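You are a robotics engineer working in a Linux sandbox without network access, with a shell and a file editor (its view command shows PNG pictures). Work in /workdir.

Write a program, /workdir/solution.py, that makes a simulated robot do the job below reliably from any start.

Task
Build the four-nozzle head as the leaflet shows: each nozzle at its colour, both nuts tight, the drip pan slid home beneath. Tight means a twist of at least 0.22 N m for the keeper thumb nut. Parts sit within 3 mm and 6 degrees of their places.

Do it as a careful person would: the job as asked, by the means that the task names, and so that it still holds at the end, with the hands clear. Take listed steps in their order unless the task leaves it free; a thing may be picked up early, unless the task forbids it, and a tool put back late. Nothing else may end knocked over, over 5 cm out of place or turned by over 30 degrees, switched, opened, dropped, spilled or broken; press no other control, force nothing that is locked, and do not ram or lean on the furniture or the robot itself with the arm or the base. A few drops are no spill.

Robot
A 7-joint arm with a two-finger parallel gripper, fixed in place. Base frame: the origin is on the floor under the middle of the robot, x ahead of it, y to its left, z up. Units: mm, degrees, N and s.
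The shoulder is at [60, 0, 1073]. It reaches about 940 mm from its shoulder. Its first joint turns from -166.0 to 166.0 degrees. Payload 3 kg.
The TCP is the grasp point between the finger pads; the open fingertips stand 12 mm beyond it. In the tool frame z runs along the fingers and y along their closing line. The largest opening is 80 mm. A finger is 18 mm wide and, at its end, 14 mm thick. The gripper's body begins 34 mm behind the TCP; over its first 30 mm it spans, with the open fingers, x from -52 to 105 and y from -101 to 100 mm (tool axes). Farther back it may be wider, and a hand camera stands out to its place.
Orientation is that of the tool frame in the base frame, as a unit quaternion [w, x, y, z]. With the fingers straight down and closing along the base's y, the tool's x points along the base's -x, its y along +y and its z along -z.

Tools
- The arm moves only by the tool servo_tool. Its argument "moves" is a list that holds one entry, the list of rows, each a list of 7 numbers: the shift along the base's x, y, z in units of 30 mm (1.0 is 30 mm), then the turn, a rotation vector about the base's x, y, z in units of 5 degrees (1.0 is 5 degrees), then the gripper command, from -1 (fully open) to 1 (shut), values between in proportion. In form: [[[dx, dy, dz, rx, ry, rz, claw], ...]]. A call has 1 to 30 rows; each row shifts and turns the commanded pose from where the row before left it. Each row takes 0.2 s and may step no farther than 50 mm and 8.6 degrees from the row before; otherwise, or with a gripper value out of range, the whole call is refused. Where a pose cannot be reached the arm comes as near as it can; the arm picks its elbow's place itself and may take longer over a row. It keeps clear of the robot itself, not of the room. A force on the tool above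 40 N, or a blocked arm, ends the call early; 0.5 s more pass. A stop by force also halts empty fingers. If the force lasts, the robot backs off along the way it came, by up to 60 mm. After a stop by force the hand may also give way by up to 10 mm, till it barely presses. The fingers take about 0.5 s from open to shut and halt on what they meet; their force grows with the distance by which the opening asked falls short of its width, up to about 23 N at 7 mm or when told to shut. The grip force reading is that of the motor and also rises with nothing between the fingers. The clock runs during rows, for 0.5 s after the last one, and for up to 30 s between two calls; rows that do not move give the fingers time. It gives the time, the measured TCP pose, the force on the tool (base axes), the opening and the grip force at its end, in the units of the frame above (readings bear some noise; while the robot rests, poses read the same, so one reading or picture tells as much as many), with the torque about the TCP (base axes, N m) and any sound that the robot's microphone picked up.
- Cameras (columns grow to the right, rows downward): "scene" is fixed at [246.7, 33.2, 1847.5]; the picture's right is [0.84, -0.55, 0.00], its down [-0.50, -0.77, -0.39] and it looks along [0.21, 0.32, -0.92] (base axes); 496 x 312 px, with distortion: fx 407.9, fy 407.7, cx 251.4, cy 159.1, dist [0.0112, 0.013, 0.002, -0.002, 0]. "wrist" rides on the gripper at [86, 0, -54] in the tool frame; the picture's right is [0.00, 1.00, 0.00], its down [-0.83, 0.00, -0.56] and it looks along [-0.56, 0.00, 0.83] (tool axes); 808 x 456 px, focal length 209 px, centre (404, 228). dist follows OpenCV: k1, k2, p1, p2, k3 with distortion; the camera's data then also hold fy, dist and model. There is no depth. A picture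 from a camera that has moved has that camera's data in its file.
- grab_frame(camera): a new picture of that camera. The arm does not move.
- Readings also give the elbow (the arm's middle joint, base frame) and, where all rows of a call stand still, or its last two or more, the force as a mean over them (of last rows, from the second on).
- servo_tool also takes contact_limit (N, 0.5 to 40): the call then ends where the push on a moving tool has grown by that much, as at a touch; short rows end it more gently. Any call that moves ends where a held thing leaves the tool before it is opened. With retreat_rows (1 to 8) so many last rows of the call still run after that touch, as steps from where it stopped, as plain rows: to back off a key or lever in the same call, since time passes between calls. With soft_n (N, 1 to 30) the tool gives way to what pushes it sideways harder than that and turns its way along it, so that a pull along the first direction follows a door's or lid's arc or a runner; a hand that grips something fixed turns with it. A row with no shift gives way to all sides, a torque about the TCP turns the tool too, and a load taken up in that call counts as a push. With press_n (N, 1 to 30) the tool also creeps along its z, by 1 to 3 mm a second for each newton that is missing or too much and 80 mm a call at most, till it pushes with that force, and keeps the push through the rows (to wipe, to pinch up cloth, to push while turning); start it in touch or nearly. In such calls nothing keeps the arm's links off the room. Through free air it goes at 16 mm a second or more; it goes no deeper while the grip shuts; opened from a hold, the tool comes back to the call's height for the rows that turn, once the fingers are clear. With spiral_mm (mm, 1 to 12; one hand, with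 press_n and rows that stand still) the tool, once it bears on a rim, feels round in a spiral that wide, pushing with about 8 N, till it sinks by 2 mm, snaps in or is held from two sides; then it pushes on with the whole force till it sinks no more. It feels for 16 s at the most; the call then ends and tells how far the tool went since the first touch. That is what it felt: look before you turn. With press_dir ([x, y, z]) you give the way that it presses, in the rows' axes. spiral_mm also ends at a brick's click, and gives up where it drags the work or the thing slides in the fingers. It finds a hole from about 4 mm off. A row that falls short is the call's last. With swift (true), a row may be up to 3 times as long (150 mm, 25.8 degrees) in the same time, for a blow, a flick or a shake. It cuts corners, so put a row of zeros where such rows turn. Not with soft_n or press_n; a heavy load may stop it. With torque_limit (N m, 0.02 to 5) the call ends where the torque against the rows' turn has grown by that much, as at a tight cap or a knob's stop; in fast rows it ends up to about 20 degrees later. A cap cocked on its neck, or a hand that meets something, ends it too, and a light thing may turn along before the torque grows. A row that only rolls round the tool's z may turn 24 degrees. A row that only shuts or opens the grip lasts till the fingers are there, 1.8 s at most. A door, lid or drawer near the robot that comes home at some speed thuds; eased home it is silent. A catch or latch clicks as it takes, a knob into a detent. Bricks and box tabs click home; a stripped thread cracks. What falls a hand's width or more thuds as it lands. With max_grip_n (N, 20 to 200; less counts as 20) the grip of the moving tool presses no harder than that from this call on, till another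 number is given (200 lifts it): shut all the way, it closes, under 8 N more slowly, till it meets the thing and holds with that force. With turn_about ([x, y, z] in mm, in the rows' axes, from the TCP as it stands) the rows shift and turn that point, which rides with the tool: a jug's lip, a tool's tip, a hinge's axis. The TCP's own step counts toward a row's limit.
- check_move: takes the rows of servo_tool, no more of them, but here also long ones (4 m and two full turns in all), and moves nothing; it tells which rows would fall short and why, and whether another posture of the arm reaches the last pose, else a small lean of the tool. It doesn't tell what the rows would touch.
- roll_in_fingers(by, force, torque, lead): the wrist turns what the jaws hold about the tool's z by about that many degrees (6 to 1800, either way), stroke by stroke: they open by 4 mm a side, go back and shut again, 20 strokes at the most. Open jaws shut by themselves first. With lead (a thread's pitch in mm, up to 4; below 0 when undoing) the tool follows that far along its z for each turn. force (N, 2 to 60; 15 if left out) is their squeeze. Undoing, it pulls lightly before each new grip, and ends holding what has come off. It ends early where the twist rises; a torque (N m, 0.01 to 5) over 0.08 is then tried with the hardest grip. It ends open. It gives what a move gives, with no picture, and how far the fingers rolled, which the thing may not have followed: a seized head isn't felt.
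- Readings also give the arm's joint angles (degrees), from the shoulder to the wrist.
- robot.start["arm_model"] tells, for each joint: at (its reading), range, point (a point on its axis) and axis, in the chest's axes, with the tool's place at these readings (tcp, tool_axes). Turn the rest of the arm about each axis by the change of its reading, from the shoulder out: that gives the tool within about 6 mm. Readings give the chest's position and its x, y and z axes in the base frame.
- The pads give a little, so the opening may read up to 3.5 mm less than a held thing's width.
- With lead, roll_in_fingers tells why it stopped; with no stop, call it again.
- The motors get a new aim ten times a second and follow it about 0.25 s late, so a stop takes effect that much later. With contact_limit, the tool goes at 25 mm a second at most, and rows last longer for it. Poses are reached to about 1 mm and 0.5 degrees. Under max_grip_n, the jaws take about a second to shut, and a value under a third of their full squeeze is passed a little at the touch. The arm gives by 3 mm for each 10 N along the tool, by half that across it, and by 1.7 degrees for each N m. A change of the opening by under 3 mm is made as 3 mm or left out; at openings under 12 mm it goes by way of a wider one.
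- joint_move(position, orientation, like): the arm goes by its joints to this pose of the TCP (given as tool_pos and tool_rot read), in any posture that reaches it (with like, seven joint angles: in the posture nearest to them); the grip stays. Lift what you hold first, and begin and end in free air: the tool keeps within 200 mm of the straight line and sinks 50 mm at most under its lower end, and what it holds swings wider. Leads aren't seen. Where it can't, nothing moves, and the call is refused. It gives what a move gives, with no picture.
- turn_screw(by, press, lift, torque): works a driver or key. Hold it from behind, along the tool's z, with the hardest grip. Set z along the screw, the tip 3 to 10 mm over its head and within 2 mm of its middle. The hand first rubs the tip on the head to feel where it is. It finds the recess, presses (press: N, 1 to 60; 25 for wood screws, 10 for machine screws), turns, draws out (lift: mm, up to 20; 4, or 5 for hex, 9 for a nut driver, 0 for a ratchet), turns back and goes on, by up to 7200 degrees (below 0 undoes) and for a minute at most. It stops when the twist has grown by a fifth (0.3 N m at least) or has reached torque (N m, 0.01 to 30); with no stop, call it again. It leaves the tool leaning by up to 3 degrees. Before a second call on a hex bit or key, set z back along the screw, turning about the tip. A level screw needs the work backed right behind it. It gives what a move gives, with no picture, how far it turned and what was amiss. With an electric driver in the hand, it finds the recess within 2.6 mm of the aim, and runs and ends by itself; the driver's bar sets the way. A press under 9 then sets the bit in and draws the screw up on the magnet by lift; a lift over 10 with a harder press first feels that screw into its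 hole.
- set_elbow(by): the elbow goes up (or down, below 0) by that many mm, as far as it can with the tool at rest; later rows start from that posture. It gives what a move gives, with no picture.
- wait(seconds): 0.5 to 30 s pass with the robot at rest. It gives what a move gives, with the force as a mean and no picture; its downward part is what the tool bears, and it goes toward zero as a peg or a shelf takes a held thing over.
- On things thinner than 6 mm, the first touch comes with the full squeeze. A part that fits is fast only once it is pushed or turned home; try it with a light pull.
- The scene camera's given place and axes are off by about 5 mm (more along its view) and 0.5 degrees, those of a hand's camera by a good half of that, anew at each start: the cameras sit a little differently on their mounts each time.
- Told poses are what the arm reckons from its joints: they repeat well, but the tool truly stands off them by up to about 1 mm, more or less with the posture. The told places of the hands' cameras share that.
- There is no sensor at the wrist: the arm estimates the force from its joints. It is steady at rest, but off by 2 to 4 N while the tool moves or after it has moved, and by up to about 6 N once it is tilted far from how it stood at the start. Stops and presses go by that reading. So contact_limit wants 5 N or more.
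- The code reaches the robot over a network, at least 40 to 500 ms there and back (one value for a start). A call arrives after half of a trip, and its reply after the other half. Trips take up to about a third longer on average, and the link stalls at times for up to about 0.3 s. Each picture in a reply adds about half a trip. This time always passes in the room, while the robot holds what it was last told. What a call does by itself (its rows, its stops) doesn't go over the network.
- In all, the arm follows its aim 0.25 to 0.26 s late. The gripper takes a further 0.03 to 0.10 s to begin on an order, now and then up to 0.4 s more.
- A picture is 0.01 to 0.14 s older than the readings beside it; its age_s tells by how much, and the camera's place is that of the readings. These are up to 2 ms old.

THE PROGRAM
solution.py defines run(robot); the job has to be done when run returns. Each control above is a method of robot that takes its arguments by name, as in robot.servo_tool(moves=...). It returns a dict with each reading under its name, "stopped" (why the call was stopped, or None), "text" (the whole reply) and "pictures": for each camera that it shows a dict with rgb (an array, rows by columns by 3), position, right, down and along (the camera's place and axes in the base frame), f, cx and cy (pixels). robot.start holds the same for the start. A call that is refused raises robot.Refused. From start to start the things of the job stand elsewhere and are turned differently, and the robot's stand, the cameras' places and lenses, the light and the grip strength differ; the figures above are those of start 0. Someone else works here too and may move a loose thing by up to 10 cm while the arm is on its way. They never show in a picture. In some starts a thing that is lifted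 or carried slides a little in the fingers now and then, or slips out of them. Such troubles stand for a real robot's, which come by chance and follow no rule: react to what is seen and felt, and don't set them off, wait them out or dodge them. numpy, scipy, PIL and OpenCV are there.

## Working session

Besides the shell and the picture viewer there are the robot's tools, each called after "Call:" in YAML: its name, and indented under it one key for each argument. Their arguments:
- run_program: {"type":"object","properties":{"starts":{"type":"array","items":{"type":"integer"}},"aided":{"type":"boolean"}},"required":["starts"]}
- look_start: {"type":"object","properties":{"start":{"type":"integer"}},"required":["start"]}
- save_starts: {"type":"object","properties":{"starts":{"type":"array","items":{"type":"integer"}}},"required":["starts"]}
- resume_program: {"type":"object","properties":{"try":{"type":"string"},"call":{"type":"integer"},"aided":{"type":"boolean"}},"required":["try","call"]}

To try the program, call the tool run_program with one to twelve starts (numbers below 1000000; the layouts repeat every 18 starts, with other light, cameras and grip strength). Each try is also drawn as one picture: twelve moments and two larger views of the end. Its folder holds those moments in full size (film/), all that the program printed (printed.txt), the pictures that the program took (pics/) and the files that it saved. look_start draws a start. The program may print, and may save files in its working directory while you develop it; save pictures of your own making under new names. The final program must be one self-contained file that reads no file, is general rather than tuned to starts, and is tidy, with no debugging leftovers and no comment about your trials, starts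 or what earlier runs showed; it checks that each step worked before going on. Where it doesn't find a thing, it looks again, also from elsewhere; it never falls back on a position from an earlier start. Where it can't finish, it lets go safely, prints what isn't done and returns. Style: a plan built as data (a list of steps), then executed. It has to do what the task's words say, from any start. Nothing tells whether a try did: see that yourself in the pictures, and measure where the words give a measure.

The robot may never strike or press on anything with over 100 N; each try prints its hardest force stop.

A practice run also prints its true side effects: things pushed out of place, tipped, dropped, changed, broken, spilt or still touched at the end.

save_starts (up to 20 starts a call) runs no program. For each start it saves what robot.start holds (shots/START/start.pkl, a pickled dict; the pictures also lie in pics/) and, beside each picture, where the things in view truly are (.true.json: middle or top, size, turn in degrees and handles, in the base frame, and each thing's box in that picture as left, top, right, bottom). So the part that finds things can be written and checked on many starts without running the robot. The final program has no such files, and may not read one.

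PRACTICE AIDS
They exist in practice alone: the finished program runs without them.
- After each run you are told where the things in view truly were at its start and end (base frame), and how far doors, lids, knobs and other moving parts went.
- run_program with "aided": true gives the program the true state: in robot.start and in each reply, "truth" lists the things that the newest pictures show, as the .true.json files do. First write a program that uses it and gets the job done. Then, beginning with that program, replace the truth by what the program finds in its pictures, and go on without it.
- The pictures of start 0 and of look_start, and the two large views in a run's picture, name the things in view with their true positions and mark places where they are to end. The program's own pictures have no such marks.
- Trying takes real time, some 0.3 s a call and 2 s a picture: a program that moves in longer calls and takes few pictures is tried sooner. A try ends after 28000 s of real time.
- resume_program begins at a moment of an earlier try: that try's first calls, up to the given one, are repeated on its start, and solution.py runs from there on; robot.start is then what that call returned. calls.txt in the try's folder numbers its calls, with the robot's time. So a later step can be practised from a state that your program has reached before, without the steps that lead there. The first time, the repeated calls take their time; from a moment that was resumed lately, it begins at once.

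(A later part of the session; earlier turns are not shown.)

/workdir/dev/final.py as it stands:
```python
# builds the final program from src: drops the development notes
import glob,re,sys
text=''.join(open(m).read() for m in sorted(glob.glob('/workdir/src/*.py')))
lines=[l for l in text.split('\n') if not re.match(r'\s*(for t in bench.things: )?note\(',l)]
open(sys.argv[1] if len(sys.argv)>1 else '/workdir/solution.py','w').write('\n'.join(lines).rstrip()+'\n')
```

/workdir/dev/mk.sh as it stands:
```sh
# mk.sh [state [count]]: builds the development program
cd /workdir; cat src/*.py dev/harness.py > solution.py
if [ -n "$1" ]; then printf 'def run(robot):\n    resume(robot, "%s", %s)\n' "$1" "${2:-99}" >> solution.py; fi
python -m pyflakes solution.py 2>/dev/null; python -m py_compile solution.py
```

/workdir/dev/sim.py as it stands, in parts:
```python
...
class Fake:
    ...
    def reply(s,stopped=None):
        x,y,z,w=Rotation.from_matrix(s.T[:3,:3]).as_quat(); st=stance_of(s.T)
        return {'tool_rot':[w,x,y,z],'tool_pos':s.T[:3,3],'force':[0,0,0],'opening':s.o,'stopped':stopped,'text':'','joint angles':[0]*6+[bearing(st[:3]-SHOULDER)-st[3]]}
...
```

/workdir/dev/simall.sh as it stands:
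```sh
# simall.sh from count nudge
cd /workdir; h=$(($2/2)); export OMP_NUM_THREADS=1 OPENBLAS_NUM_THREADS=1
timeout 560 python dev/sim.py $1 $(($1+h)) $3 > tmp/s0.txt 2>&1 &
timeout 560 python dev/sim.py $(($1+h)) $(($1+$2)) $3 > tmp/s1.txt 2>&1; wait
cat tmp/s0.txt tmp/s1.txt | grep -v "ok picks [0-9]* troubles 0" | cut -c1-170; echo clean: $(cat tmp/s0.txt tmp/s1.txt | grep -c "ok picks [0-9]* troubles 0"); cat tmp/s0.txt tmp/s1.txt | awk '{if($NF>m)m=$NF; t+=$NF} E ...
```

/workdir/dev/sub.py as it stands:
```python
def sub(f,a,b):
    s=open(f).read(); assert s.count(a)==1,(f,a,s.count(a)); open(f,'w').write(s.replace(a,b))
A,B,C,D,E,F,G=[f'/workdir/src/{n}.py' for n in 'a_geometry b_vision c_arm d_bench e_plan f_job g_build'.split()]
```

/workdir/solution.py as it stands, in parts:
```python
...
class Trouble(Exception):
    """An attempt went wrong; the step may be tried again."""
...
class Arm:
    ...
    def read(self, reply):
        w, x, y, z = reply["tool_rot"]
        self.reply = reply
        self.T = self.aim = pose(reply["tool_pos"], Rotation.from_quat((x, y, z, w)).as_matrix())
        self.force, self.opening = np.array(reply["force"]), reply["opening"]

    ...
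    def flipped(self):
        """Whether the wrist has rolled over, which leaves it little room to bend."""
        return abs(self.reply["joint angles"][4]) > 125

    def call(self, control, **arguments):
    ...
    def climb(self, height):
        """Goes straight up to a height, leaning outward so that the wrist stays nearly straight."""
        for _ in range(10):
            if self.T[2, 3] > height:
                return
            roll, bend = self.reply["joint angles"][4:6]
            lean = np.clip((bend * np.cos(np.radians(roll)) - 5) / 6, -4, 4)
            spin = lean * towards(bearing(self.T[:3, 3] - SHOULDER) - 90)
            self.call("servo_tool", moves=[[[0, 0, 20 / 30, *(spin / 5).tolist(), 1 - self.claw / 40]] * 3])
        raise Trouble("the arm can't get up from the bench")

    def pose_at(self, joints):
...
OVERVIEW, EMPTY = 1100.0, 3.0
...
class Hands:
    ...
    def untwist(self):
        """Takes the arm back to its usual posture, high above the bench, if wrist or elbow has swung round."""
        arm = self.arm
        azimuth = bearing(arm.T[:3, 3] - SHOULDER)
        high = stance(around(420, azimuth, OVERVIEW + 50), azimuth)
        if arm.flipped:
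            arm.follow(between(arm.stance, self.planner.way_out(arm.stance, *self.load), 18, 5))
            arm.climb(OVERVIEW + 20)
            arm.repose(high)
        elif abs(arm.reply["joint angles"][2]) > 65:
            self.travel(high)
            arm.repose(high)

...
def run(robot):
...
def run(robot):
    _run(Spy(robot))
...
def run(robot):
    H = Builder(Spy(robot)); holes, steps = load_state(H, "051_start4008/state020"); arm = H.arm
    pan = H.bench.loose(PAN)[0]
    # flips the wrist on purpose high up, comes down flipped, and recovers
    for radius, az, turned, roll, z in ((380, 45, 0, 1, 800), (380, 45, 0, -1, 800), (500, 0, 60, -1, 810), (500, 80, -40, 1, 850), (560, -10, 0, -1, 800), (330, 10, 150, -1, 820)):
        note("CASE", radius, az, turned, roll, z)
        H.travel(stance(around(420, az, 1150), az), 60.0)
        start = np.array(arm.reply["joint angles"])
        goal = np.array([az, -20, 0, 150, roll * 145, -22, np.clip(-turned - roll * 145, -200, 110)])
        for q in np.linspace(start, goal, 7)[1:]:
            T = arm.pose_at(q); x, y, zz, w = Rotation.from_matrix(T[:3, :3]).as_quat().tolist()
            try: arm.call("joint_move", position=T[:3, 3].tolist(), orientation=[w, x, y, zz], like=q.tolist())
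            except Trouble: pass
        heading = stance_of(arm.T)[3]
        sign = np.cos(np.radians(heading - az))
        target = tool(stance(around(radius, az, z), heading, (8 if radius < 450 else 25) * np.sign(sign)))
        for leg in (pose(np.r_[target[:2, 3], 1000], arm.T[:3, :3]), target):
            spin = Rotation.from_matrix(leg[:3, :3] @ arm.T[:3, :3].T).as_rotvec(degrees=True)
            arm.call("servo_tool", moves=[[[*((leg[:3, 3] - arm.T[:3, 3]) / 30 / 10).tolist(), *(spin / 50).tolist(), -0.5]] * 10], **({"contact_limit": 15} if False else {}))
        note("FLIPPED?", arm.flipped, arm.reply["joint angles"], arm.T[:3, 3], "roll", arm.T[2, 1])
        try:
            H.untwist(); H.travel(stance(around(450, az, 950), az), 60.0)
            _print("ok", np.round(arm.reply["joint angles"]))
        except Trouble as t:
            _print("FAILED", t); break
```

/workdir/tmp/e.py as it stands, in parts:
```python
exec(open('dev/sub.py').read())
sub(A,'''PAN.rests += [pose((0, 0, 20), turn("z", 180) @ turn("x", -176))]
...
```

```bash
cd /workdir && sed -n '/^def run(robot):/,$p' solution.py | tail -26 > tmp/fliptest.py; head -3 tmp/fliptest.py; python - <<'E'
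exec(open('dev/sub.py').read())
sub(C, '''        return abs(self.reply["joint angles"][4]) > 125
''', '''        roll, bend = self.reply["joint angles"][4:6]
        return abs(roll) - min(bend, 0) > 125
''')
sub(C, '''        """Goes straight up to a height, leaning outward so that the wrist stays nearly straight."""
        for _ in range(10):
            if self.T[2, 3] > height:
                return
''', '''        """Goes straight up to about this height, leaning outward so that the wrist stays nearly straight."""
        for _ in np.arange(self.T[2, 3], height, 60):
''')
sub(C, '''        raise Trouble("the arm can't get up from the bench")
''', '''        if self.T[2, 3] < height - 80:
            raise Trouble("the arm can't get up from the bench")
''')
sub(F, "arm.climb(OVERVIEW + 20)", "arm.climb(OVERVIEW)")
E
bash dev/mk.sh; python - <<'E'
s=open('/workdir/tmp/fliptest.py').read()
s=s[s.rindex('def run(robot):'):]
s=s.replace('((380, 45, 0, 1, 800), (380, 45, 0, -1, 800), (500, 0, 60, -1, 810), (500, 80, -40, 1, 850), (560, -10, 0, -1, 800), (330, 10, 150, -1, 820))',
 '((500, 80, -40, 1, 850), (560, -10, 0, -1, 800), (330, 10, 150, -1, 830), (380, 45, 0, 1, 800), (310, 30, 20, 1, 800), (600, -15, -30, 1, 830), (420, 10, 90, -1, 830), (420, 10, -60, 1, 830))')
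open('/workdir/solution.py','a').write(s)
E
```

```text
Spy.__init__ = _init
def run(robot):
    H = Builder(Spy(robot)); holes, steps = load_state(H, "051_start4008/state020"); arm = H.arm
```

Call:
resume_program:
  try: "050_start4008"
  call: 20

```text
start 4008: the program ran to its end; ended at 365 s after 162 calls; force stops 0; side effects: none; picture: runs/060_start4008/film.png
truly, at the start (base frame, mm): drip pan middle [554.0, 25.0, 751.0], turned 131.0 degrees; guide bush middle [682.0, 217.0, 752.0], turned 122.0 degrees; yellow trial nozzle middle [221.0, 609.0, 812.0], turned -58.0 degrees; guide bush middle [406.0, 193.0, 752.0], turned -107.0 degrees; red trial nozzle middle [168.0, 694.0, 812.0], turned -58.0 degrees; guide bush middle [604.0, 303.0, 752.0], turned -132.0 degrees; green trial nozzle middle [247.0, 567.0, 812.0], turned -58.0 degrees; guide bush middle [533.0, 233.0, 752.0], turned 80.0 degrees; blue trial nozzle middle [194.0, 652.0, 812.0], turned -58.0 degrees; keeper bar middle [105.0, 457.0, 745.0], turned 115.0 degrees; orange spacer middle [447.0, 512.0, 748.0], turned 43.0 degrees; orange spacer middle [261.0, 269.0, 748.0], turned -27.0 degrees; keeper thumb nut middle [569.0, 159.0, 752.0], turned -139.0 degrees; keeper thumb nut middle [722.0, 30.0, 752.0], turned 7.0 degrees
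truly, at the end (base frame, mm): drip pan middle [554.0, 25.0, 751.0], turned 131.0 degrees; guide bush middle [682.0, 217.0, 752.0], turned 122.0 degrees; yellow trial nozzle middle [221.0, 609.0, 812.0], turned -58.0 degrees; guide bush middle [406.0, 193.0, 752.0], turned -107.0 degrees; red trial nozzle middle [168.0, 694.0, 812.0], turned -58.0 degrees; guide bush middle [604.0, 303.0, 752.0], turned -132.0 degrees; green trial nozzle middle [247.0, 567.0, 812.0], turned -58.0 degrees; guide bush middle [533.0, 233.0, 752.0], turned 80.0 degrees; blue trial nozzle middle [194.0, 652.0, 812.0], turned -58.0 degrees; keeper bar middle [105.0, 457.0, 745.0], turned 115.0 degrees; orange spacer middle [447.0, 512.0, 748.0], turned 43.0 degrees; orange spacer middle [261.0, 269.0, 748.0], turned -27.0 degrees; keeper thumb nut middle [569.0, 159.0, 752.0], turned -139.0 degrees; keeper thumb nut middle [722.0, 30.0, 752.0], turned 7.0 degrees
ok [ 78.  -6.   2. 145.   0.  41.  -0.]
ok [ -9.  -6.  -1. 145.   0.  41.  -1.]
ok [  9.  -6.   1. 145.   0.  41.   0.]
ok [ 42.  -6.   3. 145.   0.  41.  -0.]
ok [ 29.  -6.   1. 145.   0.  41.   0.]
ok [-14.  -6.  -2. 145.  -0.  40.  -0.]
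ok [ 10.  -6.   0. 145.   0.  41.   0.]
ok [  9.  -6.   1. 145.   0.  41.  -0.]
```

```bash
cd /workdir && d=$(ls -d runs/*_start4008 | tail -1); echo $d; sed "s/{'position.*} t/t/; s/ F \[[^]]*\] o [0-9.]* [0-9.]*//" $d/log.txt | awk '/CASE/{p=0;print} /FLIPPED/{p=1} p' | grep -v " 3r .*\]$" | cut -c1-150 | head -90
```

```text
runs/060_start4008
CASE 500 80 -40 1 850
FLIPPED? True [86.6, 28.7, 10.9, 121.2, 119.0, -30.6, -68.5] [146.  492.5 850.3] roll -0.00
  #10 1r  t 74.50 [146.1, 492.4, 850.4] j [ 11 121 119 -31 -68]
  #14 3r  t 80.10 [146.7, 492.3, 1057.5] j [ 16 128 123 -33 -73] out of reach, approached as far as the arm can: row 2 (row 2: joint 6 at its end (1 i
  #16 joint_move t 83.80 [133.5, 578.6, 1150.1] j [ 59 125 129   1 -88]
  #17 joint_move t 86.20 [79.0, 588.7, 1149.4] j [ 13 132  85  14 -61]
  #18 joint_move t 88.40 [64.0, 527.7, 1149.6] j [  9 135  36  40 -23]
  #19 joint_move t 90.30 [132.3, 413.7, 1149.6] j [  0 133   0  72   0]
  #20 7r  t 92.50 [137.6, 442.9, 950.6] j [  2 145   0  41   0]
CASE 560 -10 0 -1 800
FLIPPED? True [-25.7, 41.2, 2.9, 104.6, -133.7, -24.8, 87.6] [611.4 -98.2 801.1] roll -0.00
  #30 1r  t 113.40 [611.3, -97.7, 800.9] j [   3  105 -134  -25   88]
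  #36 joint_move t 122.40 [672.1, -131.3, 1149.5] j [  22  117 -120   -3   87]
  #37 joint_move t 124.40 [647.0, -179.2, 1149.5] j [ 22 128 -78  17  57]
  #38 joint_move t 126.40 [569.2, -172.2, 1150.3] j [  2 133 -36  41  25]
  #39 joint_move t 128.30 [473.1, -73.3, 1149.9] j [  0 133   0  72   0]
  #40 7r  t 130.60 [503.7, -78.5, 950.4] j [ -1 145   0  41  -1]
CASE 330 10 150 -1 830
FLIPPED? True [39.5, 15.4, -33.1, 142.5, -159.9, -18.0, -1.4] [385.3  57.5 830.3] roll -0.00
  #50 1r  t 150.20 [384.8, 57.6, 830.1] j [ -38  143 -154  -18   -8]
  #55 3r  t 157.60 [385.8, 58.2, 1101.3] j [-164  153 -139  -33  -26] out of reach, approached as far as the arm can: row 2 (row 2: joint 3, 6 at its 
  #56 joint_move t 163.60 [527.1, 33.9, 1149.4] j [-43 149 -80  53 -68]
  #57 joint_move t 165.40 [578.5, -0.6, 1150.2] j [-45 134 -64  60 -34]
  #58 joint_move t 167.30 [562.2, 5.6, 1149.7] j [-20 126 -28  65 -16]
  #59 joint_move t 169.00 [473.2, 73.1, 1150.2] j [  0 133   0  72   0]
  #60 7r  t 171.30 [504.2, 77.5, 950.3] j [  1 145   0  41   0]
CASE 380 45 0 1 800
FLIPPED? True [30.8, 23.9, 23.3, 135.3, 141.4, -18.2, -128.7] [329.1 268.3 799.6] roll 0.00
  #70 1r  t 190.80 [329.0, 268.6, 799.6] j [  23  135  141  -19 -129]
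  #76 3r  t 200.50 [330.6, 268.4, 1128.5] j [ 164  146  132  -33 -119] out of reach, approached as far as the arm can: row 2 (row 2: joint 3, 6 at its
  #77 joint_move REFUSED it found no way there; nothing moved
  #78 joint_move t 205.40 [378.4, 446.0, 1149.6] j [ 53 130  64  54 -44]
  #79 joint_move t 207.30 [359.5, 418.5, 1149.4] j [ 28 126  28  62 -24]
  #80 joint_move t 209.10 [357.0, 296.7, 1150.1] j [  1 133   1  72   0]
  #81 7r  t 211.40 [379.0, 318.2, 949.6] j [  3 145   0  41   0]
CASE 310 30 20 1 800
FLIPPED? True [18.6, 15.8, 17.8, 147.3, 154.5, -10.2, -159.1] [327.5 155.1 798.7] roll -0.00
  #91 1r  t 231.10 [328.2, 154.6, 799.4] j [  20  147  155  -11 -160]
  #96 3r  t 238.70 [328.7, 154.4, 1059.0] j [ 164  156  142  -33 -144] out of reach, approached as far as the arm can: row 2 (row 2: joint 3, 6 at its
  #97 3r  t 239.80 [329.6, 154.0, 1062.7] j [ 164  157  141  -33 -144] out of reach, approached as far as the arm can: row 1 (row 1: joint 3, 6 at its
  #98 joint_move REFUSED it found no way there; nothing moved
  #99 joint_move t 245.60 [448.5, 323.3, 1150.4] j [ 42 135  62  61 -48]
  #100 joint_move t 247.50 [444.9, 315.4, 1150.3] j [ 23 126  29  66 -27]
  #101 joint_move t 249.20 [423.7, 210.5, 1150.3] j [  0 133   0  72   0]
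  #102 7r  t 251.60 [449.1, 224.9, 949.5] j [  1 145   0  41   0]
CASE 600 -15 -30 1 830
FLIPPED? True [-4.3, 43.2, -1.3, 92.4, 146.8, -29.9, -109.8] [ 639.5 -155.8  829.5] roll 0.00
  #112 1r  t 271.90 [639.2, -155.6, 829.5] j [  -1   93  147  -30 -110]
  #118 joint_move t 280.90 [692.1, -155.7, 1149.3] j [-38 114 121   3 -89]
  #119 joint_move t 282.90 [680.8, -101.1, 1149.6] j [-19 124  83  22 -63]
  #120 joint_move t 285.10 [600.2, -66.4, 1150.0] j [ -9 132  36  42 -27]
  #121 joint_move t 286.90 [465.4, -108.8, 1149.9] j [ -1 133   0  72   0]
  #122 7r  t 289.20 [494.5, -117.2, 950.1] j [ -2 145   0  40   0]
CASE 420 10 90 -1 830
FLIPPED? True [39.7, 30.2, -31.9, 120.0, -163.6, -32.6, 75.5] [472.4  71.8 836.5] roll -0.04
  #132 1r  t 308.80 [472.0, 72.2, 835.8] j [ -32  120 -164  -32   76]
  #138 joint_move t 320.90 [591.5, 57.9, 1149.8] j [-54 140 -87  45  -6]
  #139 joint_move t 322.60 [624.1, 15.9, 1150.0] j [-46 129 -61  48   5]
  #140 joint_move t 324.40 [580.5, 8.2, 1150.2] j [-26 125 -29  60   5]
  #141 joint_move t 326.20 [473.2, 71.8, 1150.2] j [  0 133   0  72   0]
  #142 7r  t 328.40 [503.7, 78.0, 949.9] j [  0 145   0  41   0]
CASE 420 10 -60 1 830
FLIPPED? True [-0.5, 28.0, 21.3, 122.6, 146.7, -32.8, -82.8] [473.6  72.8 830.7] roll -0.00
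  #152 1r  t 347.10 [473.5, 72.8, 830.6] j [ 21 123 147 -33 -83]
  #158 joint_move t 356.40 [566.6, 92.2, 1150.3] j [ 25 140 134  11 -79]
  #159 joint_move t 358.20 [578.3, 157.1, 1150.1] j [ 16 140 101  26 -67]
  #160 joint_move t 360.60 [535.0, 169.9, 1149.9] j [  6 140  44  41 -27]
  #161 joint_move t 362.70 [474.0, 72.5, 1149.6] j [  0 133   0  72   0]
  #162 7r  t 365.10 [502.5, 78.5, 950.3] j [  1 145   0  41   0]
```

```bash
cd /workdir && bash dev/simall.sh -16 16 0; python dev/final.py && python dev/lint.py solution.py; cp solution.py tmp/final_v3.py; wc -l solution.py; awk 'length>120' solution.py | wc -l; grep -n "note(\|checkpoint\|open(\|truth" solution.py; diff tmp/final_v2.py solution.py
```

```text
clean: 16
cpu max 21 mean 15.5
used once: ['run']
unused search score
unused make_room step
1930 solution.py
0
6a7
> import contextlib
664a666,671
>     @property
>     def flipped(self):
>         """Whether the wrist has rolled over, which leaves it little room to bend."""
>         roll, bend = self.reply["joint angles"][4:6]
>         return abs(roll) - min(bend, 0) > 125
> 
702a710,738
>     def climb(self, height):
>         """Goes straight up to about this height, leaning outward so that the wrist stays nearly straight."""
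>         for _ in np.arange(self.T[2, 3], height, 60):
>             roll, bend = self.reply["joint angles"][4:6]
>             lean = np.clip((bend * np.cos(np.radians(roll)) - 5) / 6, -4, 4)
>             spin = lean * towards(bearing(self.T[:3, 3] - SHOULDER) - 90)
>             self.call("servo_tool", moves=[[[0, 0, 20 / 30, *(spin / 5).tolist(), 1 - self.claw / 40]] * 3])
>         if self.T[2, 3] < height - 80:
>             raise Trouble("the arm can't get up from the bench")
> 
>     def pose_at(self, joints):
>         """The tool's pose at these joint angles."""
>         model, T = self.robot.start["arm_model"], pose(self.reply["chest position"])
>         for reading, at, point, axis in zip(joints, model["at"], model["point"], model["axis"]):
>             spin = Rotation.from_rotvec(np.multiply(axis, reading - at), degrees=True).as_matrix()
>             T = T @ pose(point - spin @ point, spin)
>         return T @ pose(model["tcp"], np.transpose(model["tool_axes"]))
> 
>     def repose(self, s):
>         """In free air: goes by the joints, in stages at its height, to a stance that faces outward, elbow up."""
>         postures = np.linspace(self.reply["joint angles"], (s[3], -25, 0, 132, 0, 72, 0), 5)[1:]
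>         for posture, T in zip(postures, [*map(self.pose_at, postures[:-1]), tool(s)]):
>             x, y, z, w = Rotation.from_matrix(T[:3, :3]).as_quat().tolist()
>             with contextlib.suppress(Trouble):
>                 self.call("joint_move", position=[*T[:2, 3].tolist(), float(s[2])], orientation=[w, x, y, z],
>                           like=posture.tolist())
>         if np.linalg.norm(self.T[:3, 3] - s[:3]) > 10:
>             raise Trouble("the arm can't get back to its usual posture")
> 
1352a1389,1393
>     @property
>     def load(self):
>         """The fingers' opening, what they hold, and its pose in the hand."""
>         return self.arm.opening if self.part else self.arm.claw, self.part, self.in_hand
> 
1355a1397,1398
>         if arm.flipped:
>             self.untwist()
1360,1361c1403
<         arm.move(*first, *self.planner.way(arm.stance, s, arm.opening if self.part else arm.claw,
<                                            self.part, self.in_hand))
---
>         arm.move(*first, *self.planner.way(arm.stance, s, *self.load))
1365c1407
<         """Brings the elbow back over the arm, high above the bench, if it has swung to the side."""
---
>         """Takes the arm back to its usual posture, high above the bench, if wrist or elbow has swung round."""
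1367,1371c1409,1417
<         if abs(arm.reply["joint angles"][2]) > 65:
<             azimuth = bearing(arm.T[:3, 3] - SHOULDER)
<             self.travel(stance(around(420, azimuth, OVERVIEW + 50), azimuth))
<             arm.call("joint_move", position=arm.reply["tool_pos"], orientation=arm.reply["tool_rot"],
<                      like=[azimuth, -25, 0, 130, 0, 70, 0])
---
>         azimuth = bearing(arm.T[:3, 3] - SHOULDER)
>         high = stance(around(420, azimuth, OVERVIEW + 50), azimuth)
>         if arm.flipped:
>             arm.follow(between(arm.stance, self.planner.way_out(arm.stance, *self.load), 18, 5))
>             arm.climb(OVERVIEW)
>             arm.repose(high)
>         elif abs(arm.reply["joint angles"][2]) > 65:
>             self.travel(high)
>             arm.repose(high)
1501c1547,1548
<         to_beat = first.support + 0.08
---
>         # Seen edge-on, the pan passes for any two parallel lines, so it takes more to believe it has tipped.
>         to_beat, doubt = first.support + 0.08, 1 / (70 if shape is PAN else 120)
1506c1553
<                 worth = other.support - max(0.0, angle(other.T[:3, 2], held[:3, 2]) - 4) / 120
---
>                 worth = other.support - doubt * max(0.0, angle(other.T[:3, 2], held[:3, 2]) - 4)
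```

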